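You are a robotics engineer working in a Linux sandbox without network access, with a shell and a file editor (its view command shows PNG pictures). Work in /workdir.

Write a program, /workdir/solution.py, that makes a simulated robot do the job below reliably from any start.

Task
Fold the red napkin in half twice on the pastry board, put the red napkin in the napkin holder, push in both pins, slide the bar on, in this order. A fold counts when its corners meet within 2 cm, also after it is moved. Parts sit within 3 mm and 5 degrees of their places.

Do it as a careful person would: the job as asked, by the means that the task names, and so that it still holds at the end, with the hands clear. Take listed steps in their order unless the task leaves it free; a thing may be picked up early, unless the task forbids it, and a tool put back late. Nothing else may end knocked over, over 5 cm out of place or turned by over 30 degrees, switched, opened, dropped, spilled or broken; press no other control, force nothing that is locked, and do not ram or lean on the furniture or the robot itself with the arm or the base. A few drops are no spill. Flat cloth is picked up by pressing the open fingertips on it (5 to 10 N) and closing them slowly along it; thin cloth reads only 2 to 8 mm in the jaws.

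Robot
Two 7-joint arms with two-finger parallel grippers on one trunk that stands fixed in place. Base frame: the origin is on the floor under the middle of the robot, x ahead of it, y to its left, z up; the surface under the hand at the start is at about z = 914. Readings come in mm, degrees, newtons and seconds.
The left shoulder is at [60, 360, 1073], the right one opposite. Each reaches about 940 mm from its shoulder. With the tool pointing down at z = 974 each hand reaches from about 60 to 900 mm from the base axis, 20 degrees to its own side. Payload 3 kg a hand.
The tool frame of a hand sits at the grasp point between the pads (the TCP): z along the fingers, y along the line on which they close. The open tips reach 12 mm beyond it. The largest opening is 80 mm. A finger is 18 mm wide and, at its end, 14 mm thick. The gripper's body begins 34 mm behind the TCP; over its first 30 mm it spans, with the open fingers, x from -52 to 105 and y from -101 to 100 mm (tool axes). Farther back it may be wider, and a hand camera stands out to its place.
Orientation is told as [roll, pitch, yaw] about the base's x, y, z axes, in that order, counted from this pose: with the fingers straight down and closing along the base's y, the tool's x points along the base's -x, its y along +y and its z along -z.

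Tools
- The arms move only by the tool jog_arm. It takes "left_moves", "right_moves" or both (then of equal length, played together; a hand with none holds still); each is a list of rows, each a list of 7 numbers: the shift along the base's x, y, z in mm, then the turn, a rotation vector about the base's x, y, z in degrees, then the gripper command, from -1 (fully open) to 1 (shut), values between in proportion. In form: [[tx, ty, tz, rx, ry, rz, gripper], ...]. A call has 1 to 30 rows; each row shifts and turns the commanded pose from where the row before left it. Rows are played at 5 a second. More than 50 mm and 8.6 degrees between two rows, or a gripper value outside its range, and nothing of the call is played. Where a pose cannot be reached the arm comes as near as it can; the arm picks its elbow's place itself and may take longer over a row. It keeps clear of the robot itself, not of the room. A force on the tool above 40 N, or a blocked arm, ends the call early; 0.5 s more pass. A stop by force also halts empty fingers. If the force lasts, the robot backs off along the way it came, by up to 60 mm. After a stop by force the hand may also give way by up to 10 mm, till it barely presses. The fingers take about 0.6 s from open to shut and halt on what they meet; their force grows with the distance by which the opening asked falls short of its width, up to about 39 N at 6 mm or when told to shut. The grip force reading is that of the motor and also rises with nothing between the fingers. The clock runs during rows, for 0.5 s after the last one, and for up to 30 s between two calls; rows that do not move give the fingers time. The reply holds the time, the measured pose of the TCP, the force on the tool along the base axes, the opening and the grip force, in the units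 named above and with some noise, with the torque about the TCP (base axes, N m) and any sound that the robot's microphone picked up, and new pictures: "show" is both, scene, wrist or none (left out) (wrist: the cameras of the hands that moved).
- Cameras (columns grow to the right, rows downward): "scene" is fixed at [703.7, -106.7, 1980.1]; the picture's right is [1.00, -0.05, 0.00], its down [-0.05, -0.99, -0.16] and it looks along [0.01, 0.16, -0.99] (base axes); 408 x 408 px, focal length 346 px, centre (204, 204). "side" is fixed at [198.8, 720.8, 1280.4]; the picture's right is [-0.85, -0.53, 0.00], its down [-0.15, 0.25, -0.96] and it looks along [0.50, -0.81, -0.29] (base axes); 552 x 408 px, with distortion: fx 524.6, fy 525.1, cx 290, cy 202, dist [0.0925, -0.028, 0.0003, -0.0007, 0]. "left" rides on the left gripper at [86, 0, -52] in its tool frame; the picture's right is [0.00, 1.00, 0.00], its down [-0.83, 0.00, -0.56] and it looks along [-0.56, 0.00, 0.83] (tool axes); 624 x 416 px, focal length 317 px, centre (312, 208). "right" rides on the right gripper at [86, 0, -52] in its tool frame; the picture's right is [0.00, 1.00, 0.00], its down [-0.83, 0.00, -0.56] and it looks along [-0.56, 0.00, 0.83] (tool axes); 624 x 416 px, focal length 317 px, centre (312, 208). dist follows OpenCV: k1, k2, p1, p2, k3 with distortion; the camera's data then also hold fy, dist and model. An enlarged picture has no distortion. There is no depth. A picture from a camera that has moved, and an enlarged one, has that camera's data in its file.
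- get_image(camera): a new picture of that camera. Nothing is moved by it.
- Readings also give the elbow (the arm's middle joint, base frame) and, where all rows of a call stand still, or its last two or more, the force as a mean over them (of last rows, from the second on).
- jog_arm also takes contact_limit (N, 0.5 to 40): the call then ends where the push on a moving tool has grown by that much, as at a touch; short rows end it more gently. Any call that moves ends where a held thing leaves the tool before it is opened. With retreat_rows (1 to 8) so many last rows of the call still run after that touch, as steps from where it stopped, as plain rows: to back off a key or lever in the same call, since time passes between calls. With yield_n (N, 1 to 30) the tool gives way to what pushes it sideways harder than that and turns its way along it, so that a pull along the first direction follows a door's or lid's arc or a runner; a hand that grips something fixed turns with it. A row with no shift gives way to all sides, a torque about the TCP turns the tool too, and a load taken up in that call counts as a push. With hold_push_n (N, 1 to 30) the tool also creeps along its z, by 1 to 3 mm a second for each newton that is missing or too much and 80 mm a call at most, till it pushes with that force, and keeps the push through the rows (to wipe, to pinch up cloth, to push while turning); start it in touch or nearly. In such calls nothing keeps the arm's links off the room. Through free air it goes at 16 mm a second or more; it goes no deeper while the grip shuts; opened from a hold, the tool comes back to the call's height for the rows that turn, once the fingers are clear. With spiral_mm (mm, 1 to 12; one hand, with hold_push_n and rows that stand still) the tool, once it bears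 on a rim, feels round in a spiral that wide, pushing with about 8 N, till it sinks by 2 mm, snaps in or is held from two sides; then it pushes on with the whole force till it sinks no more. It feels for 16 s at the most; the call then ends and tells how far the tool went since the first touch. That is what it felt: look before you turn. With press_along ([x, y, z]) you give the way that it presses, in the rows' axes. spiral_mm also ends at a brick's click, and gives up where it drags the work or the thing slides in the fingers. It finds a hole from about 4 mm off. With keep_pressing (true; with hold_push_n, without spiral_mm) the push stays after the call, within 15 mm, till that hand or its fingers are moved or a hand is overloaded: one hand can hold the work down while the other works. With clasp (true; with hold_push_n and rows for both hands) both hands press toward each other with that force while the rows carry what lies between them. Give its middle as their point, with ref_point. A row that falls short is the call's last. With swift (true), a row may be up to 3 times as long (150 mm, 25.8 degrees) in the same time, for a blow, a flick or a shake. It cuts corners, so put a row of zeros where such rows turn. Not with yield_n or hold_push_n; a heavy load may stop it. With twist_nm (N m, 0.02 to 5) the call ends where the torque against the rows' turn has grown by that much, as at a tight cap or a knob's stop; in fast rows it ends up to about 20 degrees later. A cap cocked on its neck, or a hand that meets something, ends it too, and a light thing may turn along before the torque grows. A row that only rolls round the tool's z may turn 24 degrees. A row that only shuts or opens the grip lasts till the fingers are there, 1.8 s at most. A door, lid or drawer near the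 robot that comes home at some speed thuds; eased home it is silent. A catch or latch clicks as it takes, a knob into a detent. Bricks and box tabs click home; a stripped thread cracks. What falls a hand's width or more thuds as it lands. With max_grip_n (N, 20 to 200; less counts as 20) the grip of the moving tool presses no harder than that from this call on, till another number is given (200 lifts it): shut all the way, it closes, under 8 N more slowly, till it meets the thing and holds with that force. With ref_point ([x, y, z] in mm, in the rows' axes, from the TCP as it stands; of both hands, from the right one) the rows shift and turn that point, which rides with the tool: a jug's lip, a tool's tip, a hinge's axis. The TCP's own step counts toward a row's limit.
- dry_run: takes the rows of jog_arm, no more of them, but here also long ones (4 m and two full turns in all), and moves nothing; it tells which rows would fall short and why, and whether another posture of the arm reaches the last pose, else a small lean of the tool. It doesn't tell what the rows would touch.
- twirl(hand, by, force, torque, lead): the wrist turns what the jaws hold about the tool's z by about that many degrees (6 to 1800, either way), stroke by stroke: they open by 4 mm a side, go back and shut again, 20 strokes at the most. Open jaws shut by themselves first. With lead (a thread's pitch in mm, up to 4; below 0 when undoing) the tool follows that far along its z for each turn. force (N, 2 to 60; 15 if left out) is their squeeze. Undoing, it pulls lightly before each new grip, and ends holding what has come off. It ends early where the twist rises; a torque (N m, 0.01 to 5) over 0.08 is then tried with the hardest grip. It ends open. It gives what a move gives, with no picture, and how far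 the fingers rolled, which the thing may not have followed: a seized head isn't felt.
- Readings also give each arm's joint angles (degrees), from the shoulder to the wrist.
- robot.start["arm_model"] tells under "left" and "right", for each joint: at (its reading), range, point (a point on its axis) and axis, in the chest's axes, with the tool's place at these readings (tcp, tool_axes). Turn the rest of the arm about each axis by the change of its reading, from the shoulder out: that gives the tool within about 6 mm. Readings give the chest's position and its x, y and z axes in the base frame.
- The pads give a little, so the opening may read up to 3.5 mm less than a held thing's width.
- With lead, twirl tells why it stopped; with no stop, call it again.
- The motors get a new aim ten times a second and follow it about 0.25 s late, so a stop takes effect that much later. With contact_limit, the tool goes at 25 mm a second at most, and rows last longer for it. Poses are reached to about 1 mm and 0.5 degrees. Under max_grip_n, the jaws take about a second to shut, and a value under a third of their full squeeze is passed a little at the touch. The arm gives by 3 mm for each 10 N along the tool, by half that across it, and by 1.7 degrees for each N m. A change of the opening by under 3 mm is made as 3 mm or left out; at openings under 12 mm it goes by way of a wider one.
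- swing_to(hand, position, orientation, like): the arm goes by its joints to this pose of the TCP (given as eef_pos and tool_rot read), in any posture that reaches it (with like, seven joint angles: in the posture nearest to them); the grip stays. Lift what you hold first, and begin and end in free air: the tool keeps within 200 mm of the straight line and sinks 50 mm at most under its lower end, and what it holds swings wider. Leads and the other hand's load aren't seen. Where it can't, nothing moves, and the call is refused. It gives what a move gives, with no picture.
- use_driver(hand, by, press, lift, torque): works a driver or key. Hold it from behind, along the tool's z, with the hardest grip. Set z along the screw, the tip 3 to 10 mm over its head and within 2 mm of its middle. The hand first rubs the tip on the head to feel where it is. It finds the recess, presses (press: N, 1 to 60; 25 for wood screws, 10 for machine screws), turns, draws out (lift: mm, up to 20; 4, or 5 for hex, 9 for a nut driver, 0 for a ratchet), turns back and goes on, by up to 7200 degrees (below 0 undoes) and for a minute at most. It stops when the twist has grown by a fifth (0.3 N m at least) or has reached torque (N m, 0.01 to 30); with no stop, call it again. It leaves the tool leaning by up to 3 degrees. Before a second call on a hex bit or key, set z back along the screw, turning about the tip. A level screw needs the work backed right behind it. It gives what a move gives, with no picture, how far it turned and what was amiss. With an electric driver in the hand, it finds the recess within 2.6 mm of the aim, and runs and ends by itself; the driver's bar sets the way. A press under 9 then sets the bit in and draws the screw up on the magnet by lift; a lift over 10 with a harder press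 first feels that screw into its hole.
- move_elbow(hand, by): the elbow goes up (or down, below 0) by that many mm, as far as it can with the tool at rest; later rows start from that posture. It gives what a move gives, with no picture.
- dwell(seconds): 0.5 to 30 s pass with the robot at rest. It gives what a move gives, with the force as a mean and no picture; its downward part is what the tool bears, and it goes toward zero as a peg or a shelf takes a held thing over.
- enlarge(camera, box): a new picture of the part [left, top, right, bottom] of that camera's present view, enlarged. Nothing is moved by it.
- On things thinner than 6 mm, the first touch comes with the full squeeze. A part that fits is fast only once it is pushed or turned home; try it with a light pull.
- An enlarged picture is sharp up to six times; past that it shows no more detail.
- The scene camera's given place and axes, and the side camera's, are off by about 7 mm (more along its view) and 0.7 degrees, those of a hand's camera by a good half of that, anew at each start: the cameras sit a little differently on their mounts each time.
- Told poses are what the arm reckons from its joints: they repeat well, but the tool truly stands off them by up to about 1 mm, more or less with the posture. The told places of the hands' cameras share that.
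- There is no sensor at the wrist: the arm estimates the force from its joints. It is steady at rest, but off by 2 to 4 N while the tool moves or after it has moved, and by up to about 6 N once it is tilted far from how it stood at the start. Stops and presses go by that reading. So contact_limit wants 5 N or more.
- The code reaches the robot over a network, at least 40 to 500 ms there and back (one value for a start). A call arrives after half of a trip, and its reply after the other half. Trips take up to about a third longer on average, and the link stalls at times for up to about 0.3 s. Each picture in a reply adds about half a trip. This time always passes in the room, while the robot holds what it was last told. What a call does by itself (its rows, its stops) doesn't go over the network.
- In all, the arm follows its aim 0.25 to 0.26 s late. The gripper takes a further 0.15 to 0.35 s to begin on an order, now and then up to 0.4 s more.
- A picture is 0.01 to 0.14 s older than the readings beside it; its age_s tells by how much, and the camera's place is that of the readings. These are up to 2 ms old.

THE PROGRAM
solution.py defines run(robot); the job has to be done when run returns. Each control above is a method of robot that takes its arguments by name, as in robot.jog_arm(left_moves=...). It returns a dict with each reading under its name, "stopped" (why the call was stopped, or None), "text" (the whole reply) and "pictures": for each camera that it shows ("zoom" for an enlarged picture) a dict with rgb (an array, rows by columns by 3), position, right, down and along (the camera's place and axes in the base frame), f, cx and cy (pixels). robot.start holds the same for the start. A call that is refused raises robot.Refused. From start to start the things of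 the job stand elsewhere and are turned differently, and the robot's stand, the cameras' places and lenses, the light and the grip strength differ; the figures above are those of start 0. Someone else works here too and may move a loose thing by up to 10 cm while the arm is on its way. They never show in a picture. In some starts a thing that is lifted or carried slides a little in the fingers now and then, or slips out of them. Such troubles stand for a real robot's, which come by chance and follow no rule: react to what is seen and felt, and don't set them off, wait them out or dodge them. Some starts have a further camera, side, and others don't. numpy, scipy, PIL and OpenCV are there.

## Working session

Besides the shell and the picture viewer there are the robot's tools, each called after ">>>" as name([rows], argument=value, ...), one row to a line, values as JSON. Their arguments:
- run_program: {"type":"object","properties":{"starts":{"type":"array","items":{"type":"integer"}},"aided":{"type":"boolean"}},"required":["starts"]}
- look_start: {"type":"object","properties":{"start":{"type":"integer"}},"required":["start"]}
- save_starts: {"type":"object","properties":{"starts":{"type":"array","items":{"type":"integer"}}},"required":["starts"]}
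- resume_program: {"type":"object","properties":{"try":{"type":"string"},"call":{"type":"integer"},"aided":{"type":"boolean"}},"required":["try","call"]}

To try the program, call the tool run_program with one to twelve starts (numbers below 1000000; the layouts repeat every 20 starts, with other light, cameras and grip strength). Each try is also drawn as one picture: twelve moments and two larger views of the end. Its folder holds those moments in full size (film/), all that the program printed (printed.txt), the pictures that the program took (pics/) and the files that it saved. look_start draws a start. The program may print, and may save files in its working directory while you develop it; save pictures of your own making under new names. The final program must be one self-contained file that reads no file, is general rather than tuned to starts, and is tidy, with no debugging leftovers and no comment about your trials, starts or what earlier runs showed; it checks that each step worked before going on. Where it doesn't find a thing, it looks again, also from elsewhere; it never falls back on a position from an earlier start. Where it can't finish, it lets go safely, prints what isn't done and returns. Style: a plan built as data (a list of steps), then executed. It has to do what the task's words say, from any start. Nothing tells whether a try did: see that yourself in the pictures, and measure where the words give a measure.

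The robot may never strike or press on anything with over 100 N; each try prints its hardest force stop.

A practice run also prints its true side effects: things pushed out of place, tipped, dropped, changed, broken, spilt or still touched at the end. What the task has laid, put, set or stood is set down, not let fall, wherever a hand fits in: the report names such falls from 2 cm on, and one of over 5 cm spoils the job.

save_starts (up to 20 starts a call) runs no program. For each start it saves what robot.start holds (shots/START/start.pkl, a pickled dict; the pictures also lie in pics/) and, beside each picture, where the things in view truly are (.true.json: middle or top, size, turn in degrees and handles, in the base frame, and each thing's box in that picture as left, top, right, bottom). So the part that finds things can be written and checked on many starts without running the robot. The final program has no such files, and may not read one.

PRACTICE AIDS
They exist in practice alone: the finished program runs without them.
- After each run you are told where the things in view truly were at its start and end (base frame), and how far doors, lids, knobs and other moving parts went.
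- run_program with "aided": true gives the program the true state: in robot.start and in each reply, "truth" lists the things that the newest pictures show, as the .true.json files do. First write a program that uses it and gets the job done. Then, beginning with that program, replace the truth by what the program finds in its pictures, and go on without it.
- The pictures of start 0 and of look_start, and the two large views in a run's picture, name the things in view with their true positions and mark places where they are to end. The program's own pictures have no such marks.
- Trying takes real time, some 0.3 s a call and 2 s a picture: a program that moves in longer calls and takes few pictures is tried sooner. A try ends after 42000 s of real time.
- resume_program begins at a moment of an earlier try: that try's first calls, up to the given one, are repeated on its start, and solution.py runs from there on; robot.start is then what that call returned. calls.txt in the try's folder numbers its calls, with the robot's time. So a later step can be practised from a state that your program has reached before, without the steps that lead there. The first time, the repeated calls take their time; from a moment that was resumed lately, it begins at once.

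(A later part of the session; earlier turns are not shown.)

```bash
cd /workdir && cat src/3_vision.py
```

```text
# ---------------------------------------------------------------- pictures

def tones(rgb):
    """Redness, yellowness and lightness of each pixel, as logarithms."""
    r, g, b = np.log(cv2.GaussianBlur(rgb.astype(np.float32), (0, 0), 0.8) + 4).transpose(2, 0, 1)
    return np.dstack([r - g, g - b, r])


def stone_tone(rgb):
    """The tones of the counter in a picture; all colours are judged against them."""
    t = tones(rgb).reshape(-1, 3)
    t = t[(t[:, 0] < 0.35) & (t[:, 1] > -0.05) & (t[:, 1] < 0.38) & (t[:, 2] > 3.9)]
    if len(t) < 1000:
        raise Failed("the counter is not in view")
    return np.median(t, 0)


class View:
    """A hand camera's picture, with the camera's place corrected for its mount."""

    def __init__(self, picture, pose, gap, mount=np.zeros(6), stone=np.zeros(3)):
        self.f = vec(picture["f"], picture.get("fy", picture["f"]))
        self.middle = vec(picture["cx"], picture["cy"]) - 0.5
        self.rgb = np.ascontiguousarray(picture["rgb"])
        if "dist" in picture:
            lens = np.vstack([np.c_[np.diag(self.f), self.middle], Z])
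            self.rgb = cv2.undistort(self.rgb, lens, vec(*picture["dist"]))
        self.told = (vec(*picture["position"]),
                     np.array([picture[k] for k in ("right", "down", "along")], float).T)
        self.set_mount(mount)
        self.tones = (tones(self.rgb) - stone).astype(np.float32)
        self.clear = np.ones(self.rgb.shape[:2], np.uint8)
        finger = [(-3, 14), (16, 14), (-3, -12), (5, -40), (36, -40)]
        for side in (-1, 1):
            body = np.array([(x, side * (gap / 2 + y), z) for y, z in finger for x in (-11, 11)])
            shape = self.pixel(pose[0] + body @ pose[1].T).astype(np.int32)
            cv2.fillConvexPoly(self.clear, cv2.convexHull(shape), 0)

    def set_mount(self, mount):
        eye, axes = self.told
        self.eye, self.axes = eye + axes @ mount[:3], axes @ turn(mount[3:])

    def pixel(self, points):
        d = (points - self.eye) @ self.axes
        return self.middle + self.f * d[..., :2] / np.maximum(d[..., 2:], 1)

    def point(self, pixels, z):
        d = (pixels - self.middle) / self.f @ self.axes[:, :2].T + self.axes[:, 2]
        return self.eye + d * (z - self.eye[2]) / d[..., 2:]

    def sample(self, points):
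        """The tones at a grid of points, and which of them the camera sees."""
        u, v = self.pixel(points).astype(np.float32).transpose(2, 0, 1)
        return (cv2.remap(self.tones, u, v, cv2.INTER_LINEAR, borderMode=cv2.BORDER_REPLICATE),
                cv2.remap(self.clear, u, v, cv2.INTER_NEAREST) > 0)


class Map:
    """A level rectangle as seen from straight above, each spot taken from the nearest view."""

    def __init__(self, views, area, cell=1.0):
        self.cell = cell
        along, across = np.meshgrid(np.arange(-area.length / 2, area.length / 2, cell),
                                    np.arange(-area.width / 2, area.width / 2, cell))
        self.points = area.point(along[..., None], across[..., None])
        merged = np.zeros(self.points.shape, np.float32)
        nearest = np.full(along.shape, np.inf)
        for view in views:
            colour, seen = view.sample(self.points)
            distance = np.where(seen, np.linalg.norm(self.points - view.eye, axis=2), np.inf)
            merged = np.where((distance < nearest)[..., None], colour, merged)
            nearest = np.minimum(distance, nearest)
        self.seen = np.isfinite(nearest)
        self.red, self.yellow, self.light = cv2.split(merged)


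def morph(mask, operation, size):
    disc = cv2.getStructuringElement(cv2.MORPH_ELLIPSE, (size, size))
    return cv2.morphologyEx(mask.astype(np.uint8), operation, disc) > 0


def patches(mask, least):
    """The connected parts of a mask with at least so many cells, largest first."""
    _, labels, stats, _ = cv2.connectedComponentsWithStats(mask.astype(np.uint8))
    sizes = stats[1:, cv2.CC_STAT_AREA]
    return [labels == k + 1 for k in np.argsort(-sizes)[:20] if sizes[k] >= least]


def peaks(score, least, count, apart=9):
    """Rows and columns of the highest local maxima."""
    top = (score >= cv2.dilate(score, np.ones((apart, apart)))) & (score > least)
    cells = np.argwhere(top)[np.argsort(-score[top])[:count]]
    return cells[:, 0], cells[:, 1]


def worktop(z):
    """The stretch of counter that the arms can work on."""
    return Rect(vec(765, 0, z), 0, 510, 1300)


def matching_pixels(a, b):
    """Pairs of pixels at which two views show the same speck on the counter."""
    half, search = 14, 16
    maps = [Map([view], worktop(COUNTER + 4)) for view in (a, b)]
    detail = [cv2.GaussianBlur(m.light - m.red, (0, 0), 1.2)
              - cv2.GaussianBlur(m.light - m.red, (0, 0), 7) for m in maps]
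    both = cv2.erode((maps[0].seen & maps[1].seen).astype(np.uint8), np.ones((41, 41)))
    wide = half + search
    both = np.pad(both[wide:-wide, wide:-wide], wide)
    specks = cv2.goodFeaturesToTrack(detail[0], 250, 0.002, 14, mask=both, blockSize=9)
    pairs = []
    for x, y in [] if specks is None else specks[:, 0].astype(int):
        score = cv2.matchTemplate(detail[1][y - wide:y + wide + 1, x - wide:x + wide + 1],
                                  detail[0][y - half:y + half + 1, x - half:x + half + 1],
                                  cv2.TM_CCOEFF_NORMED)
        j, i = np.unravel_index(score.argmax(), score.shape)
        if score[j, i] > 0.8 and 0 < i < 2 * search and 0 < j < 2 * search:
            fine = [(p - r) / (2 * (p - 2 * q + r) - 1e-9)
                    for p, q, r in (score[j, i - 1:i + 2], score[j - 1:j + 2, i])]
            spot = maps[0].points[y, x]
            pairs.append([a.pixel(spot), b.pixel(spot + at(vec(i, j) - search + fine, 0))])
    return np.reshape(pairs, (-1, 2, 2))


def triangulate(a, in_a, b, in_b):
    """Where two views' rays through pairs of pixels pass closest, and by how much they miss."""
    low, high = [(a.point(in_a, z) - b.point(in_b, z))[:, :2] for z in (COUNTER, COUNTER + 1)]
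    rate = high - low
    height = -(low * rate).sum(1, keepdims=True) / ((rate * rate).sum(1, keepdims=True) + 5e-4)
    return a.point(in_a, COUNTER + height), low + rate * height


def fit_mount(views):
    """The shift and turn of a camera on its mount that make its views agree."""
    pairs = [(a, b, matching_pixels(a, b)) for a, b in itertools.combinations(views, 2)]
    if sum(len(pixels) for _, _, pixels in pairs) < 40:
        raise Failed("the hand camera's views have too little in common")

    def misfit(mount):
        for view in views:
            view.set_mount(mount)
        errors = [0.3 * mount / vec(4, 4, 4, 0.4, 0.4, 0.4)]
        for a, b, pixels in pairs:
            points, miss = triangulate(a, pixels[:, 0], b, pixels[:, 1])
            errors += [miss.ravel(), 0.2 * np.tanh((points[:, 2] - COUNTER) / 3)]
        return np.concatenate(errors)

    return least_squares(misfit, np.zeros(6), loss="soft_l1", f_scale=0.4).x


# ---------------------------------------------------------------- finding things

def yellowish(top):
    """Wood and brass, as against cloth, steel and stone. Shade makes everything yellower."""
    return top.yellow > np.clip(0.14 - 0.14 * top.light, 0.07, 0.27)


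def red_checks(top):
    return morph(top.seen & (top.red - top.yellow > 0.45), cv2.MORPH_OPEN, 5)


def dyed_cloth(top):
    """The napkin's red and pink stripes, where they are lit well enough to tell from stone."""
    dyed = (top.red - 1.3 * top.yellow > 0.13) & (top.yellow < 0.07) & (top.light > -1.3)
    return morph(dyed & top.seen, cv2.MORPH_OPEN, 5) | red_checks(top)


def find_board(views):
    top = Map(views, worktop(BOARD_TOP))
    wood = top.seen & yellowish(top) & (top.yellow - top.red > 0.02) & (top.light > -0.9)
    wood = morph(wood, cv2.MORPH_OPEN, 7)
    for part in patches(morph(wood | dyed_cloth(top), cv2.MORPH_CLOSE, 5), 30000):
        if np.any(part & wood):
            board = bounding_rect(top.points[part & wood])
            if max(abs(board.length - BOARD_SIZE), abs(board.width - BOARD_SIZE)) < 16:
                return Rect(board.centre, board.yaw, BOARD_SIZE, BOARD_SIZE)
    raise Failed("the pastry board is not in full view")


def napkin_outline(views, board):
    """Points on the napkin's visible edge, as it lies on the board."""
    top = Map(views, Rect(board.point(0, 0, 2), board.yaw, BOARD_SIZE + 220, BOARD_SIZE + 220))
    checks = red_checks(top)
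    plain = (top.seen & ~yellowish(top) & (board.margin(top.points) > 6)
             & (cv2.distanceTransform(np.uint8(~checks), cv2.DIST_L2, 3) < 50))
    cloth = morph(morph(dyed_cloth(top) | plain, cv2.MORPH_CLOSE, 3), cv2.MORPH_OPEN, 3)
    parts = [part for part in patches(cloth, 2000) if np.count_nonzero(part & checks) > 400]
    if not parts:
        raise Failed("the napkin is not in view")
    contours, _ = cv2.findContours(np.uint8(parts[0]), cv2.RETR_EXTERNAL, cv2.CHAIN_APPROX_NONE)
    x, y = max(contours, key=len)[:, 0].T
    visible = morph(top.seen, cv2.MORPH_ERODE, 5)[y, x]
    if not visible.any():
        raise Failed("the napkin's edge is not in view")
    return top.points[y[visible], x[visible]]


def napkin_rect(outline, yaw):
    """The rectangle along whose sides most of an outline runs."""
    box = bounding_rect(outline, yaw)

    def rect(p):
        return Rect(box.point(p[0], p[1]), box.yaw + p[2], box.length + p[3], box.width + p[4])

    return rect(least_squares(lambda p: np.r_[rect(p).margin(outline), 0.1 * p], np.zeros(5),
                              loss="cauchy", f_scale=3).x)


def find_checks(views, near, yaw):
    """The field of red checks on the folded napkin. Its centre is their centre of area."""
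    top = Map(views, Rect(near, yaw, 440, 440))
    checks = morph(red_checks(top), cv2.MORPH_OPEN, 7)
    fields = patches(morph(checks, cv2.MORPH_DILATE, 37), 10000)
    if not fields:
        raise Failed("the napkin is not in view")
    points = top.points[checks & fields[0]]
    return bounding_rect(points, yaw)._replace(centre=points.mean(0))


def napkin_corner(outline, guess, out_a, out_b):
    """Where the two edges meet that face out_a and out_b, near a guess."""
    near = outline[np.linalg.norm((outline - guess)[:, :2], axis=1) < 50]
    if len(near) < 20:
        raise Failed("the napkin's corner is not where it was")
    tip = near[np.argmax(near @ (out_a + out_b))]
    if norm((tip - guess)[:2]) > 42:
        raise Failed("the napkin's corner is not where it was")
    near = outline[np.linalg.norm(outline - tip, axis=1) < 28] - tip
    return tip + sum(out * np.percentile(near @ out, 92) for out in (out_a, out_b))


def ring_kernel(cell, *bands):
    """A filter that adds up weighted means over (inner radius, outer radius, weight) bands."""
    n = math.ceil(max(band[1] for band in bands) / cell) + 1
    radius = np.hypot(*np.mgrid[-n:n + 1, -n:n + 1])
    kernel = np.zeros(radius.shape)
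    for inner, outer, weight in bands:
        band = np.clip(np.minimum(radius - inner / cell, outer / cell - radius) + 0.5, 0, 1)
        kernel += weight * band / band.sum()
    return kernel


def find_rings(views, area, cell):
    """Middles of the brass rings in an area, the clearest first."""
    top = Map(views, area, cell)
    brass = np.clip((top.yellow - top.red - 0.05) / 0.3, 0, 1) * top.seen
    score = cv2.filter2D(brass, -1, ring_kernel(cell, (5, 8, 1), (8, 11, -1)))
    score = cv2.GaussianBlur(score, (0, 0), 0.7 / cell)
    return top.points[peaks(score, 0.25, 12, round(24 / cell))]


def find_holder(views, area=worktop(HOLDER_TOP), cell=1.0):
    """The holder's floor, with u along the line through its two sockets."""
    for a, b in itertools.combinations(find_rings(views, area, cell), 2):
        if abs(norm(a - b) - PIN_SPACING) < 7:
            holder = Rect(at((a + b) / 2, HOLDER_FLOOR), wrap(heading(b - a), 180),
                          HOLDER_INSIDE, HOLDER_INSIDE)
            walls = [Map(views, Rect(p, holder.yaw, 10, 180), 2) for p in (a, b)]
            redness = [np.median(wall.red[wall.seen]) for wall in walls]
            if min(redness) > -0.05 and max(redness) > 0.12:    # glare may bleach one wall
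                return holder
    raise Failed("the napkin holder's sockets are not in view")


def brass_streaks(view):
    """The pixels of each patch of brass in a view."""
    red, yellow, light = cv2.split(view.tones)
    brass = (yellow - 0.5 * red > 0.42) & (light > -1.9) & (view.clear > 0)
    brass = morph(morph(brass, cv2.MORPH_CLOSE, 5), cv2.MORPH_OPEN, 3)
    return [np.argwhere(part)[:, ::-1].astype(float) for part in patches(brass, 60)]


def fit_silhouette(view, corners, count, contrast):
    """Fit a convex body to a picture. Gives its parameters and the mean contrast along its edge.

    corners(parameters) are the body's points; contrast compares the tones inside and outside.
    """
    image = cv2.GaussianBlur(view.tones, (0, 0), 0.8)

    def misfit(parameters):
        hull = cv2.convexHull(view.pixel(corners(parameters)).astype(np.float32))[:, 0]
        sides = np.roll(hull, -1, 0) - hull
        lengths = np.linalg.norm(sides, axis=1) + 1e-6
        ends = np.cumsum(lengths)
        way = (np.arange(400) + 0.5) / 400 * ends[-1]
        k = np.searchsorted(ends, way)
        edge = hull[k] + sides[k] * (1 - (ends[k] - way) / lengths[k])[:, None]
        out = sides[k][:, ::-1] * [1, -1] / lengths[k][:, None]
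        u, v = np.float32([edge - 2 * out, edge + 2 * out]).transpose(2, 0, 1)
        seen = cv2.remap(view.clear, u, v, cv2.INTER_NEAREST).all(0)
        return -float(np.mean(contrast(*cv2.remap(image, u, v, cv2.INTER_LINEAR)) * seen))

    simplex = np.vstack([np.zeros(count), np.eye(count)])
    best = minimize(misfit, simplex[0], method="Nelder-Mead",
                    options=dict(initial_simplex=simplex, xatol=0.03, fatol=1e-4))
    return best.x, -best.fun


def brass_contrast(inside, outside):
    return np.tanh((inside - outside) @ vec(-0.5, 1, 0) / 0.4)


def any_contrast(inside, outside):
    return np.tanh(np.linalg.norm((inside - outside) * vec(1.5, 1.5, 1), axis=-1) / 0.4)


def upright_pins(view, ground, height):
    """Feet of the pins that stand so high above a level."""
    rim = np.array([toward(a) for a in range(0, 360, 20)])
    body = np.vstack([rim * PIN_RADIUS, rim * PIN_RADIUS + Z * (height - 1),
                      rim * (PIN_RADIUS - 1) + Z * height])
    feet = []
    for pixels in brass_streaks(view):
        low, high = view.point(pixels, ground), view.point(pixels, ground + height)
        away = unit(at(low.mean(0) - view.eye, 0))
        by_foot = ((low - view.eye) @ away).min() + PIN_RADIUS
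        by_head = ((high - view.eye) @ away).max() - PIN_RADIUS
        guess = at(view.eye + away * by_head, ground)
        if abs(by_foot - by_head) < 10 and worktop(ground).margin(guess) > 0:
            p, contrast = fit_silhouette(view, lambda p: guess + at(p, 0) + body, 2, brass_contrast)
            if contrast > 0.3:
                feet.append(guess + at(p, 0))
    return feet


def streak_ends(pixels):
    middle = pixels.mean(0)
    spread, axes = np.linalg.eigh(np.cov(pixels.T))
    return middle + np.outer([-1, 1], axes[:, 1] * math.sqrt(3 * spread[1]))


def lying_pin(a, b):
    """The axis of a pin that lies on its side, from two views."""
    for in_a, in_b in itertools.product(*[map(streak_ends, brass_streaks(v)) for v in (a, b)]):
        for order in (1, -1):
            (p, q), miss = triangulate(a, in_a, b, in_b[::order])
            pin = Rect((p + q) / 2, wrap(heading(q - p), 180), PIN_LENGTH, 2 * PIN_RADIUS)
            if (np.abs(miss).max() < 4 and abs(norm((q - p)[:2]) - PIN_LENGTH) < 8
                    and abs(q[2] - p[2]) < 28 and COUNTER - 5 < pin.centre[2] < HOLDER_TOP + 10):
                return pin
    raise Failed("no pin lies in view")


def bar_likeness(view, face):
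    """How well a level rectangle passes for the bar's top: grey, smooth and sharply edged."""
    top = Map([view], face._replace(length=face.length + 15, width=face.width + 13))
    body = np.s_[11:-10, 30:-30]
    if top.seen[body].mean() < 0.7 or np.median(top.yellow[body] + 0.1 * top.light[body]) > 0.17:
        return 0.0
    image = np.dstack([top.red, top.yellow, top.light])
    across = np.linalg.norm(cv2.blur(image[2:] - image[:-2], (21, 1)), axis=2)[:, 15:-15]
    along = np.linalg.norm(np.mean(image[9:-8, 2:] - image[9:-8, :-2], 0), axis=1)
    edges = [np.median(across[2:10], 1).max(), np.median(across[-10:-2], 1).max(),
             along[2:11].max(), along[-11:-2].max()]
    grain = np.linalg.norm(np.diff(cv2.blur(image, (3, 3))[body][:, ::4], 2, axis=1), axis=2)
    return float(np.prod(edges) ** 0.25 / (np.median(grain) + 0.01))


def find_bar(view, levels, expected=None):
    """The bar's underside, about on one of the levels. Pairs of dark spots are tried as holes."""
    best, bar = 0.0, None
    for level in levels:
        top = Map([view], worktop(level + BAR_HEIGHT))
        darkness = cv2.filter2D(top.light, -1, ring_kernel(1, (0, 4.5, -1), (6, 9, 1)))
        darkness *= morph(top.seen, cv2.MORPH_ERODE, 11) & (cv2.blur(top.red, (15, 15)) < 0.2)
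        cells = peaks(darkness, 0.15, 100)
        holes = zip(top.points[cells], np.minimum(darkness[cells], 0.6) / 0.6)
        for (a, dark_a), (b, dark_b) in itertools.combinations(holes, 2):
            scale = norm(a - b) / PIN_SPACING
            if abs(scale - 1) < 0.04:
                face = Rect((a + b) / 2, wrap(heading(b - a), 180), BAR_LENGTH * scale, BAR_WIDTH)
                score = bar_likeness(view, face) * math.sqrt(dark_a * dark_b)
                middle = view.eye + (face.centre - view.eye) / scale - BAR_HEIGHT * Z
                if expected is not None and norm(middle - expected) < 15:
                    score *= 2
                if score > best:
                    best, bar = score, Rect(middle, face.yaw, BAR_LENGTH, BAR_WIDTH)
    if best < 4.5:
        raise Failed("the bar is not in view")
    return bar


def bar_on_board(view, expected):
    """The exact place of the bar, from the outline of its top against the wood."""
    rough = find_bar(view, [BOARD_TOP], expected)
    middle = view.point(view.pixel(rough.centre + BAR_HEIGHT * Z), BOARD_TOP + BAR_HEIGHT)

    def face(p):
        return rough._replace(centre=middle + at(p, 0), yaw=rough.yaw + p[2] / 2)

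    p, _ = fit_silhouette(view, lambda p: face(p).corners(), 3, any_contrast)
    return face(p)._replace(centre=at(face(p).centre, BOARD_TOP))
```

```bash
cd /workdir && cat src/5_parts.py src/6_plan.py
```

```text
# ---------------------------------------------------------------- the pins and the bar

CARRY = COUNTER + 34    # the height at which a part's underside clears what lies on the counter
PIN_HOLD = 45           # from a pin's foot to the TCP
BAR_HOLD = 15           # from the bar's underside to the TCP
PIN_SHOWING = PIN_LENGTH - SOCKET_DEPTH
LEFT_SPOTS = [(700, 350), (620, 450), (790, 430), (600, 290), (790, 250), (690, 530)]
OTHER_SPOTS = [(680, 120), (680, -80), (660, -260), (660, -420), (830, 60), (830, -200)]


def relay(job):
    """A spot on the board that both hands reach."""
    return job.board.point(70 - BOARD_SIZE / 2)


def socket(job, end):
    return at(job.holder.point(end * PIN_SPACING / 2), HOLDER_TOP)


def search(job, spots, z, finder):
    """Hold the nearer hand over one spot after another till finder(hand) gives something."""
    for spot in spots:
        hand, p = LEFT if spot[1] > 0 else RIGHT, at(spot, z)
        job.arms.opening[hand] = 80
        with suppress(Failed):
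            job.arms.move({hand: (p, reaching(hand, p + 40 * X, -90 * SIDE[hand])),
                           OTHER[hand]: aside(OTHER[hand])})
            return hand, finder(hand)
    raise Failed("the part is nowhere to be seen")


def nearest(points, p, within, name):
    best = min(points, key=lambda q: norm((q - p)[:2]), default=None)
    if best is None or norm((best - p)[:2]) > within:
        raise Failed(f"{name} is not where it should be")
    return best


def exact_socket(view, guess):
    return nearest(find_rings([view], Rect(guess, 0, 40, 40), 0.2), guess, 8, "the socket")


def lower(job, hand, z, limit=7, step=2):
    """Go down toward a height till something is met. Gives the height that is reached."""
    arms = job.arms
    arms.attempt({hand: (at(arms.aim[hand][0], z), None)}, step, contact_limit=limit)
    return arms.pos(hand)[2]


def check_width(job, hand, width):
    if not width - 3.5 < job.arms.gap(hand) < width + 2:
        raise Failed(f"the part is not in the {hand} hand")


def take(job, hand, width, z):
    """Shut the fingers on a part and lift it."""
    job.arms.jaws([hand], 0)
    check_width(job, hand, width)
    job.arms.move({hand: (at(job.arms.aim[hand][0], z), None)}, step=12)


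def let_go(job, hand, rise):
    job.arms.jaws([hand], max(32, job.arms.gap(hand) + 10))
    job.arms.shift({hand: rise * Z}, step=20)


def set_on_board(job, hand, hold):
    """Set down at the relay spot a part whose underside is so far below the TCP."""
    arms, spot, width = job.arms, relay(job), job.arms.gap(hand)
    arms.move({hand: (at(spot, arms.aim[hand][0][2]), tool(job.board.yaw - 90 * SIDE[hand]))}, 30)
    arms.move({hand: (spot + (hold + 9) * Z, None)}, step=15)
    check_width(job, hand, width)
    lower(job, hand, COUNTER + hold - 4, limit=8)
    let_go(job, hand, 45)


def grip_pin(job, hand, foot, height):
    """Home in on an upright pin, take it by its top and lift it clear."""
    arms, top = job.arms, foot[2] + height
    arms.opening[hand] = 32
    for _ in range(4):
        arms.move({hand: (at(foot, top + 32), tool(-90 * SIDE[hand]))})
        feet = upright_pins(job.view(hand), foot[2], height)
        guess, foot = foot, nearest(feet, foot, 150, "the pin")
        if norm(foot - guess) < 8:
            break
    arms.move({hand: (at(foot, top + 17), None)}, step=20)
    arms.settle([hand])
    arms.move({hand: (at(foot, top - PIN_LENGTH + PIN_HOLD), None)}, step=15)
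    take(job, hand, 2 * PIN_RADIUS, CARRY + PIN_HOLD)


def look_for_lying_pin(job, hand):
    views = []
    for by in (-35, 70):
        job.arms.shift({hand: by * X})
        views.append(job.view(hand))
    return lying_pin(*views)


def reach_down(job, hand, spot, axes, opening):
    """Bring the open fingertips down beside a lying pin. Tells whether they got low enough."""
    arms, drop = job.arms, tip_drop(axes, opening)
    arms.opening[hand] = opening
    arms.move({hand: (spot + 75 * Z, axes)})
    arms.move({hand: (spot + (drop + 26) * Z, None)}, step=20)
    arms.settle([hand])
    tips = lower(job, hand, spot[2] + drop - 14, step=3) - drop
    arms.move({hand: (arms.pos(hand) + 0.7 * Z, None)})
    return tips < spot[2] + 2


def bring_lying_pin(job, hand, pin):
    """Take a lying pin by its ends, beside whatever it has rolled against, to the board."""
    yaw = wrap(pin.yaw, 180) - 90 * SIDE[hand]
    for beside in (0, 7, -7):
        if reach_down(job, hand, pin.point(0, beside), reaching(hand, pin.centre, yaw), 68):
            take(job, hand, PIN_LENGTH, CARRY + TIP)
            return set_on_board(job, hand, TIP)
    raise Failed("the fingers do not get down to the pin")


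def stand_up_pin(job, hand, pin):
    """Take a lying pin by one end and swing the hand till the pin stands near the board's edge."""
    arms, side, lean = job.arms, SIDE[hand], 12
    yaw = wrap(pin.yaw + 110 * side, 180) - 110 * side
    if not reach_down(job, hand, pin.centre - 22 * toward(yaw), tool(yaw, lean), 28):
        raise Failed("the fingers do not get down to the pin")
    take(job, hand, 2 * PIN_RADIUS, BOARD_TOP + 30)
    spot = job.board.point(25 - BOARD_SIZE / 2, 40 * side)
    arms.move({hand: (spot + 30 * Z, tool(180, lean))})
    arms.move({hand: (spot + 58 * Z, tool(180, lean - 45))})
    arms.move({hand: (spot + 62 * Z, tool(180, lean - 90))})
    arms.settle([hand])
    lower(job, hand, BOARD_TOP + 38, limit=6, step=1)
    arms.jaws([hand], 32)
    arms.move({hand: (spot + vec(-25, 0, 56), spot + vec(-25, 0, 120), None)}, step=15)
    arms.move({hand: (spot + 130 * Z, tool(180))})
    arms.move({hand: (spot + 130 * Z, tool(-90 * side))})


def recover_pin(job):
    """Stand a pin that got away on the board again. Tells whether there was one."""
    for _ in range(3):
        if any(upright_pins(view, BOARD_TOP, PIN_LENGTH) for view in look_at_board(job)):
            return True
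        try:
            hand, pin = search(job, [job.stray, *OTHER_SPOTS, *LEFT_SPOTS], 1060,
                               partial(look_for_lying_pin, job))
        except Failed:
            return False
        job.stray = relay(job)
        if job.board.margin(pin.centre) > 35 and norm(pin.centre - job.stray) < 60:
            stand_up_pin(job, hand, pin)
        else:
            bring_lying_pin(job, hand, pin)
    return True


def fetch_pin(job):
    """The left hand draws a pin from the block and stands it on the board."""
    if job.stray is not None and recover_pin(job):
        return
    height = PIN_LENGTH - BLOCK_DEPTH
    hand, foot = search(job, LEFT_SPOTS, 1100, lambda h: nearest(
        upright_pins(job.view(h), BLOCK_TOP, height), relay(job), 800, "the pin"))
    grip_pin(job, hand, foot, height)
    set_on_board(job, hand, PIN_HOLD)


def insert_pin(job, end):
    """The right hand takes the pin from the board and feeds it into a socket."""
    arms, rim, goal = job.arms, HOLDER_TOP + PIN_HOLD, socket(job, end)
    arms.move({LEFT: aside(LEFT), RIGHT: (at(relay(job) - 100 * Y, 1040), tool(90))})
    grip_pin(job, RIGHT, relay(job), PIN_LENGTH)
    for _ in range(3):
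        arms.move({RIGHT: (at(goal, rim + 28), None)}, step=30)
        view, guess = job.view(RIGHT), goal
        rings = find_rings([view], Rect(guess, 0, 240, 240), 1.0)
        goal = exact_socket(view, nearest(rings, guess, 112, "the socket"))
        if norm(goal - guess) < 8:
            break
    arms.move({RIGHT: (at(goal, rim + 6), None)}, step=15)
    arms.settle([RIGHT])
    check_width(job, RIGHT, 2 * PIN_RADIUS)
    if lower(job, RIGHT, rim - SOCKET_DEPTH + 2) > rim - 5:
        arms.feel_in(RIGHT)
    if arms.pos(RIGHT)[2] > rim - 1.2:
        raise Failed("the pin does not enter its socket")
    let_go(job, RIGHT, 45)


def pin_stands(job, end):
    """Whether a pin stands in the near (-1) or the far socket."""
    feet = upright_pins(look_for_holder(job), HOLDER_TOP, PIN_SHOWING)
    return any(norm(foot - socket(job, end)) < 10 for foot in feet)


def push_pin_home(job, end):
    """Press on the pin's head with shut fingers; their height tells whether it is home."""
    arms, head = job.arms, socket(job, end) + PIN_SHOWING * Z
    arms.opening[RIGHT] = 0
    arms.move({RIGHT: (head + (TIP + 20) * Z, tool(90))})
    proud = lower(job, RIGHT, head[2] + TIP - 12, limit=26, step=3) - TIP - head[2]
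    arms.shift({RIGHT: 40 * Z})
    if not -5 < proud < 2:
        raise Failed(f"the pin's head is {proud:.0f} mm from its place")


def grip_bar(job, hand, bar, yaw):
    arms = job.arms
    arms.opening[hand] = 32
    arms.move({hand: (bar.centre + 60 * Z, tool(yaw))})
    arms.move({hand: (bar.centre + 38 * Z, None)})
    arms.settle([hand])
    z = bar.centre[2] + BAR_HOLD
    if lower(job, hand, z, limit=10, step=5) > z + 5:
        raise Failed("the fingers do not get round the bar")
    take(job, hand, BAR_WIDTH, max(CARRY + BAR_HOLD, z + 20))


def fetch_bar(job):
    """Lay the bar across the board."""
    arms, spots, levels = job.arms, LEFT_SPOTS, [COUNTER]
    if job.stray is not None:
        look_at_board(job)
        spots, levels = [job.stray, *OTHER_SPOTS, *spots], [COUNTER, BOARD_TOP, HOLDER_TOP]

    def close_look(hand):
        bar = find_bar(job.view(hand), levels)
        for _ in range(3):
            across = wrap(bar.yaw + 90 + 45 * SIDE[hand], 180) - 45 * SIDE[hand]
            p = bar.centre - 30 * toward(across) + 125 * Z
            arms.move({hand: (p, reaching(hand, p, across))})
            guess, bar = bar, find_bar(job.view(hand), levels, bar.centre)
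            if norm(bar.centre - guess.centre) < 15:
                return bar
        raise Failed("the bar is not where it seemed to be")

    hand, bar = search(job, spots, 1120, close_look)
    if norm(bar.centre - relay(job)) > 20 or abs(wrap(bar.yaw - 90, 180)) > 15:
        grip_bar(job, hand, bar, wrap(bar.yaw + 60 * SIDE[hand], 180) - 60 * SIDE[hand])
        set_on_board(job, hand, BAR_HOLD)


def slide_bar_on(job):
    """The right hand takes the bar from the board and lowers it over both pins.

    Bar and pins are each seen a quarter turn before the hand's pose at them, so that what is
    left of the camera's error cancels.
    """
    arms, spot, home = job.arms, relay(job), HOLDER_TOP + BAR_HOLD
    above = home + PIN_SHOWING + 10
    arms.opening[RIGHT] = 32
    arms.move({LEFT: aside(LEFT), RIGHT: (at(spot - 120 * Y, 1040), tool(50))})
    arms.move({RIGHT: (spot + vec(-35, 0, BAR_HEIGHT + 68), tool(0))})
    bar = bar_on_board(job.view(RIGHT), spot)
    grip_bar(job, RIGHT, bar, wrap(bar.yaw - 90, 180) + 90)
    arms.move({RIGHT: (at(bar.centre - 30 * Y, above), at(job.holder.point(0, -40), above),
                       tool(job.holder.yaw + 90))}, step=30)
    view = job.view(RIGHT)
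    job.holder = find_holder([view])
    near, far = [exact_socket(view, socket(job, end)) for end in (-1, 1)]
    arms.move({RIGHT: (at((near + far) / 2, above - 2), tool(heading(far - near) + 180))})
    arms.settle([RIGHT])
    check_width(job, RIGHT, BAR_WIDTH)
    if lower(job, RIGHT, home - 4, limit=9) > home + 4:
        arms.feel_in(RIGHT)
    if arms.pos(RIGHT)[2] > home + 12:
        raise Failed("the bar does not slide down the pins")
    let_go(job, RIGHT, 60)


def bar_is_on(job):
    job.arms.opening[RIGHT] = 80
    job.arms.move({RIGHT: (at(job.holder.point(0, -30), 1095), tool(90)), LEFT: aside(LEFT)})
    view = job.view(RIGHT)
    face = Rect(at(job.holder.centre, HOLDER_TOP + BAR_HEIGHT), job.holder.yaw, BAR_LENGTH,
                BAR_WIDTH)
    return bar_likeness(view, face) > 2


def stand_clear(job):
    job.arms.opening.update(dict.fromkeys(HANDS, 80))
    job.arms.move({h: aside(h) for h in HANDS})


# ---------------------------------------------------------------- the plan

class Step(NamedTuple):
    """Actions to run in turn, and again if one fails or the goal is not seen to be reached."""
    name: str
    actions: list
    goal: Optional[Callable] = None
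    tries: int = 3
    mend: list = []     # what is done before a further try


PLAN = [
    Step("calibrate the hand cameras", [calibrate]),
    Step("fold the napkin in half", [fold_once], partial(measures, length=0.5, width=1)),
    Step("fold the napkin in half again", [fold_again], partial(measures, length=0.5, width=0.5)),
    Step("put the napkin in the holder", [survey, look_for_holder, carry_napkin]),
    Step("centre the napkin in the holder", [centre_napkin], centred_in_holder),
    Step("put in the far pin", [fetch_pin, partial(insert_pin, end=1)],
         partial(pin_stands, end=1), tries=6),
    Step("push the far pin home", [look_for_holder, partial(push_pin_home, end=1)]),
    Step("put in the near pin", [fetch_pin, partial(insert_pin, end=-1)],
         partial(pin_stands, end=-1), tries=6),
    Step("push the near pin home", [look_for_holder, partial(push_pin_home, end=-1)]),
    Step("slide the bar on", [fetch_bar, slide_bar_on], bar_is_on, tries=6),
    Step("take the hands away", [stand_clear]),
]


def back_off(job):
    """Set down whatever is held, let go and raise the hands."""
    arms = job.arms
    for hand in HANDS:
        gap = arms.gap(hand)
        if arms.opening[hand] == 0:
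            job.stray = arms.pos(hand)
        if arms.holds(hand) and gap > 6.5:
            hold = PIN_HOLD if gap < 12 else BAR_HOLD
            with suppress(Failed):
                arms.move({hand: (at(arms.pos(hand), HOLDER_TOP + 65), None)}, step=10)
                set_on_board(job, hand, hold)
            job.stray = arms.pos(hand)
        if arms.holds(hand):
            lower(job, hand, COUNTER + TIP, step=4)
        arms.jaws([hand], min(80, arms.gap(hand) + 30))
        arms.attempt({hand: (at(arms.pos(hand), max(arms.pos(hand)[2], 1040)), None)})


def carry_out(job, step):
    """Tells whether the step's goal was reached."""
    job.stray = None
    for job.attempt in range(step.tries + 1):
        try:
            if step.goal and step.goal(job):
                return True
            if job.attempt < step.tries:
                for action in (step.mend if job.attempt else []) + step.actions:
                    action(job)
                if not step.goal:
                    return True
        except (Failed, job.robot.Refused) as trouble:
            print(f"{step.name}: {trouble}")
            back_off(job)
    return False


def run(robot):
    job = Job(robot)
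    for number, step in enumerate(PLAN):
        if not carry_out(job, step):
            print("Not done:", "; ".join(left.name for left in PLAN[number:]))
            return
    print("Done.")
```

```bash
cd /workdir && cat build.py dev/vary.py dev/vary0.py dev/vary26.py dev/spy.py dev/res.py dev/sv.py dev/ed.py; ls runs | tail -50
```

```text
"""build.py final | dev [first last [statefile]]"""
import sys,glob
src=''.join(open(f).read() for f in sorted(glob.glob('/workdir/src/[0-9]_*.py')))
a=sys.argv[1:]
if a[0]=='dev':
    st=open(a[3],'rb').read() if len(a)>3 else None
    src+=f"\n\nFIRST,LAST,STATE={a[1] if len(a)>1 else 0},{a[2] if len(a)>2 else 99},{st!r}\n"+open('/workdir/dev/vary.py').read()+open('/workdir/dev/spy.py').read()
compile(src,'solution.py','exec'); open('/workdir/solution.py','w').write(src); print(len(src.splitlines()),'lines')
SHOTS=['fold_again']
PROBE=[]
TRACE=['end_below']
def VARY(key): pass
BITE=45
_held=check_held
def check_held(job,hands):
    job.robot.shot(f'p{job.robot.n:03d}',job,job.arms.pos(hands[0])-15*Z,75)
    _held(job,hands)
def measures(*a,**k): return True
TEST=[Step('x',[fold_again,survey],tries=1)]
SHOTS=['fold_once','smooth_corners','turn_strip','fold_again','smooth_top','carry_napkin','centre_napkin']
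PROBE=[]
TRACE=['fit_mount','find_board','napkin_rect','napkin_corner','find_holder','upright_pins','exact_socket','find_bar','bar_on_board','lying_pin','find_checks']
def VARY(key): pass
SHOTS=['fold_once','fold_again','carry_napkin','centre_napkin']
PROBE=['carry_napkin']
TRACE=['find_board','napkin_rect','end_below','find_holder','find_checks']
def VARY(key):
    global TRAIL,RELEASE,CV
    k=[0,1,3,6,7,9,11,13,14,15,17,19].index(key)
    TRAIL,RELEASE=[(25,18),(25,40),(15,40),(15,18)][k%4]; CV=k%3
    log('VARY',TRAIL,RELEASE,CV)
def carry_napkin(job):
    arms, napkin, holder = job.arms, job.napkin, job.holder
    opening, inset, F, roll, yaw = [(48,16,8,2.5,0),(74,29,11,2.5,0),(40,12,9,0,90)][CV]
    spot = napkin.point(0, inset - napkin.width / 2)
    arms.opening[RIGHT] = opening
    arms.move({RIGHT: (at(spot, CLOTH_TCP + 60), tool(napkin.yaw+yaw, roll, napkin.yaw - 90 if 0 else napkin.yaw+90))})
    arms.press({RIGHT: F}, BOARD_TOP+(4 if yaw else 0))
    arms.jaws([RIGHT], 0, rows=4)
    job.robot.shot('c0',job)
    arms.move({RIGHT: (arms.aim[RIGHT][0] + 42 * Z - 10 * napkin.w, None)}, step=12)
    job.robot.shot('c1',job)
    check_held(job, [RIGHT])
    end = holder.point(0, (inset if yaw else inset + opening / 2) - napkin.width / 2)
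    arms.move({RIGHT: (at(end + 110 * holder.w, CLOTH_TCP + 40),
                       at(end, HOLDER_FLOOR + TIP + 5), tool(holder.yaw+yaw))}, step=16)
    check_held(job, [RIGHT])
    job.napkin=napkin._replace(centre=holder.centre)
    if CV==0: arms.shift({RIGHT:-4*Z},step=2)
    arms.jaws([RIGHT], 48 if CV==0 else 70)
    arms.shift({RIGHT: 50 * Z}, step=20)


# ======== practice harness
import time, pickle, traceback, sys
np.set_printoptions(precision=1, suppress=True, linewidth=250)
_LOG = open("log.txt", "w")
def log(*a): print(*a, file=_LOG, flush=True)
def _s(v): return ','.join(f"{x:.1f}".rstrip('0').rstrip('.') for x in v)
def _r(r): return None if r is None else f"[{_s(r.centre[:2])} yaw {r.yaw:.1f} {r.length:.0f}x{r.width:.0f}]"
class Spy:
    def __init__(s, r):
        s.r = r; s.Refused = r.Refused; s.n = 0; s.tag = 'x'; s.seen = {}; s.start = r.start
        if 'left_eef_pos' not in s.start: s.start = r.dwell(seconds=.5)
        s.cams = r.start.get('pictures', {}); s.note(r.start)
        if 'scene' not in s.cams:
            try: s.cams = r.get_image(camera='side')['pictures']
            except Exception: s.cams = r.get_image(camera='scene')['pictures']
    def note(s, L):
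        T = {}
        for t in L.get('truth') or []:
            n = t['name']
            if n == 'red napkin': T[n] = ' '.join(_s(c) for c in t['own_corners']) + f" top {t['top_z']} open {t['lies_open']}"; s.nap = t
            elif n in ('brass pin', 'weight bar', 'pin block', 'bottle stopper'): T[n] = T.get(n, '') + f"{_s(t['centre'])} y{t['yaw']} t{t['tilt']}; "
            elif n in ('pastry board', 'napkin holder') and 'top' in t: T[n] = f"{_s(t['top'])} y{t['yaw']}"
        for n, v in T.items():
            if s.seen.get(n) != v: log('      T', n, v)
        s.seen.update(T)
    def get_image(s, **k):
        s.n += 1; L = s.last = s.r.get_image(**k); s.note(L); return L
    def __getattr__(s, name):
        def call(**k):
            s.n += 1; t = time.time(); L = getattr(s.r, name)(**k)
            hs = [h for h in HANDS if h + '_moves' in k] or HANDS
            if 'left_eef_pos' in L:
                log(f"  #{s.n} t={L['t']:.1f}/{time.time()-t:.0f}", *[f"| {h[0]} {_s(L[h+'_eef_pos'])} r{_s(np.round(L[h+'_tool_rot']))} F{_s(L[h+'_contact_force'])} g{L[h+'_finger_gap']}" for h in hs], {a: b for a, b in k.items() if 'moves' not in a} or '', L['stopped'] or '')
            for ln in L['text'].splitlines():
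                if not ln.startswith(('t:', 'left_', 'right_', 'chest', 'left joints allow', 'right joints allow', 'stops so far', 'hardest press')): log('   >>', ln[:260])
            if s.tag in PROBE and hasattr(s, 'nap') and name == 'jog_arm' and (L['right_finger_gap'] < 20 or s.shut):
                s.get_image(camera='right'); O = np.array(s.nap['own_corners']); log('PROBE', L['right_finger_gap'], ' '.join(_s(c) for c in (O - O[2])))
            s.shut = L.get('right_finger_gap', 80) < 20
            return L
        return call
    def shot(s, name, job, c=None, e=None):
        cam = 'side' if 'side' in s.cams else 'scene'
        if cam not in s.cams: return s.get_image(camera='scene')
        p = s.cams[cam]; zs = (920, 960) if c is None else (c[2] - e / 2, c[2] + e / 2); c = job.napkin.centre if c is None else c; e = e or max(job.napkin.length, job.napkin.width) / 2 + 25
        d = np.array([[c[0] + x, c[1] + y, z] for x in (-e, e) for y in (-e, e) for z in zs]) - p['position']; z = d @ p['along']
        uv = np.c_[p['cx'] + p['f'] * (d @ p['right']) / z, p['cy'] + p['f'] * (d @ p['down']) / z]; h, w = p['rgb'].shape[:2]
        box = [int(x) for x in (*np.clip(uv.min(0), 0, [w - 20, h - 20]), *np.clip(uv.max(0), 20, [w, h]))]
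        s.n += 1; L = s.r.enlarge(camera=cam, box=box); s.note(L)
        cv2.imwrite(f's_{name}.png', L['pictures']['zoom']['rgb'][:, :, ::-1])
_view = Job.view
def _v(job, hand):
    v = _view(job, hand); s = job.robot; name = f"v{s.n:03d}_{s.tag}_{hand[0]}"; log('    view', name)
    cv2.imwrite(name + '.png', v.rgb[:, :, ::-1])
    pickle.dump(dict(args=(s.last['pictures'][hand], job.arms.pose(hand), job.arms.gap(hand), job.mount[hand], job.stone[hand]), truth=s.last.get('truth'), board=job.board and tuple(job.board), holder=job.holder and tuple(job.holder)), open(name + '.pkl', 'wb'))
    return v
Job.view = _v
def _trace(name):
    f = globals()[name]
    def g(*a, **k):
        try: r = f(*a, **k)
        except Failed as e: log('    ?', name, 'FAILED', e); raise
        log('    =', name, _r(r) if isinstance(r, Rect) else np.round(r, 1).tolist() if r is not None else None); return r
    globals()[name] = g
for _n in TRACE: _trace(_n)
def _wrap(action):
    name = getattr(action, '__name__', None) or action.func.__name__
    def g(job):
        s = job.robot; s.tag = name; log('ACT', name); _save(job)
        try:
            r = action(job)
            if isinstance(r, (bool, np.bool_)): log('GOAL', name, r, _r(job.napkin))
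            return r
        except Exception as e: log('FAIL', name, repr(e), '' if isinstance(e, Failed) else traceback.format_exc()); raise
        finally:
            if name in SHOTS and job.napkin is not None and hasattr(s, 'nap'):
                s.shot(name, job); O = np.array(s.nap['own_corners'])
                D = np.linalg.norm(O[:, None] - O, axis=2)
                log('RES', name, f"03 {_s(O[0]-O[3])} 12 {_s(O[1]-O[2])}" if D.max() > 100 else f"spread {D.max():.0f} " + ' '.join(_s(c) for c in (O - O[2])))
    return g
_carry = carry_out
def _save(job):
    pickle.dump({k: (('R',) + tuple(v) if isinstance(v, Rect) else v) for k, v in vars(job).items() if k not in ('robot', 'arms', 'surveyed')}, open(f'state_{job.robot.n}.pkl', 'wb'))
def carry_out(job, step):
    log('STEP', step.name, 'call', job.robot.n)
    return _carry(job, step._replace(actions=[_wrap(a) for a in step.actions], mend=[_wrap(a) for a in step.mend], goal=step.goal and _wrap(step.goal)))
_run = run
def run(robot):
    global PLAN
    B = [t['top'] for t in robot.start.get('truth') or [] if t['name'] == 'pastry board' and 'top' in t]
    key = int(np.argmin(np.linalg.norm(np.array([(809,14),(807,-32),(792,6),(743,17),(716,43),(730,24),(807,-38),(784,-22),(794,11),(714,13),(730,17),(736,26),(786,19),(763,-20),(817,-31),(754,20),(787,7),(742,14),(775,18),(768,18)]) - B[0][:2], axis=1))) if B else 0
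    t0 = time.time(); VARY(key)
    if STATE:
        init = Job.__init__
        def again(job, r):
            init(job, r); vars(job).update({k: Rect(*v[1:]) if isinstance(v, tuple) and v[0] == 'R' else v for k, v in pickle.loads(STATE).items()})
        Job.__init__ = again
    PLAN = globals().get('TEST') or PLAN[FIRST:LAST]
    _run(Spy(robot)); log('END real', round(time.time() - t0))
import re,glob,sys
for d in sorted(glob.glob(sys.argv[1])):
    o=[]
    for l in open(d+'/log.txt'):
        w=l.split()
        if l.startswith('VARY'): o.append(' '.join(w[1:]))
        elif l.startswith('FAIL'): o.append('FAIL '+l.split('(')[1][1:22])
        elif l.startswith('RES') and (len(sys.argv)<3 or w[1] in sys.argv[2:]):
            n=''.join(x[0] for x in w[1].split('_'))
            o.append(f"{n} {w[3]} {w[5]}" if w[2]=='03' else f"{n} [{w[3]}] {w[4]} {w[5]} {w[7]}")
    print(d[5:].replace('_start','/'),' | '.join(o))
import sys
exec(open('/workdir/dev/top.py').read())
ims=[]; n=int(sys.argv[2]) if len(sys.argv)>2 else 4
for d in sorted(glob.glob(sys.argv[1])):
    fs=sorted(glob.glob(d+'/v*.pkl'))
    for act in sys.argv[3:] or ('fold_once','fold_again'):
        ks=[k for k,f in enumerate(fs) if act in f]
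        if not ks: continue
        g=[f for f in fs[ks[-1]:] if 'measures' in f or 'survey' in f][:2]
        if len(g)==2:
            vs=[load(f) for f in g]; ims.append(top_img(vs,true(vs[0],'red napkin')[0]['centre'],(230,350) if act=='fold_once' else (230,350),cell=0.75))
sheet(ims,n)
def sub(p,a,b):
    s=open(p).read(); assert s.count(a)==1,(p,a,s.count(a)); open(p,'w').write(s.replace(a,b))
def cut(p,a,b,new):
    s=open(p).read(); i=s.index(a); j=s.index(b,i+1); open(p,'w').write(s[:i]+new+s[j:])
H,A,V,C,P,L,S=['/workdir/'+x for x in ('src/1_head.py','src/2_arms.py','src/3_vision.py','src/4_cloth.py','src/5_parts.py','src/6_plan.py','dev/spy.py')]
018_start23
018_start24
018_start27
018_start29
018_start31
018_start33
018_start34
018_start35
018_start37
018_start39
019_start20
019_start21
019_start23
019_start24
019_start27
019_start29
019_start31
019_start33
019_start34
019_start35
019_start37
019_start39
020_start29
021_start23
021_start27
021_start29
021_start34
022_start29
023_start23
023_start27
023_start29
023_start34
024_start26
024_start27
024_start29
024_start34
025_start29
026_start20
026_start21
026_start23
026_start26
026_start27
026_start29
026_start31
026_start33
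026_start34
026_start35
026_start37
026_start39
027_start23
```

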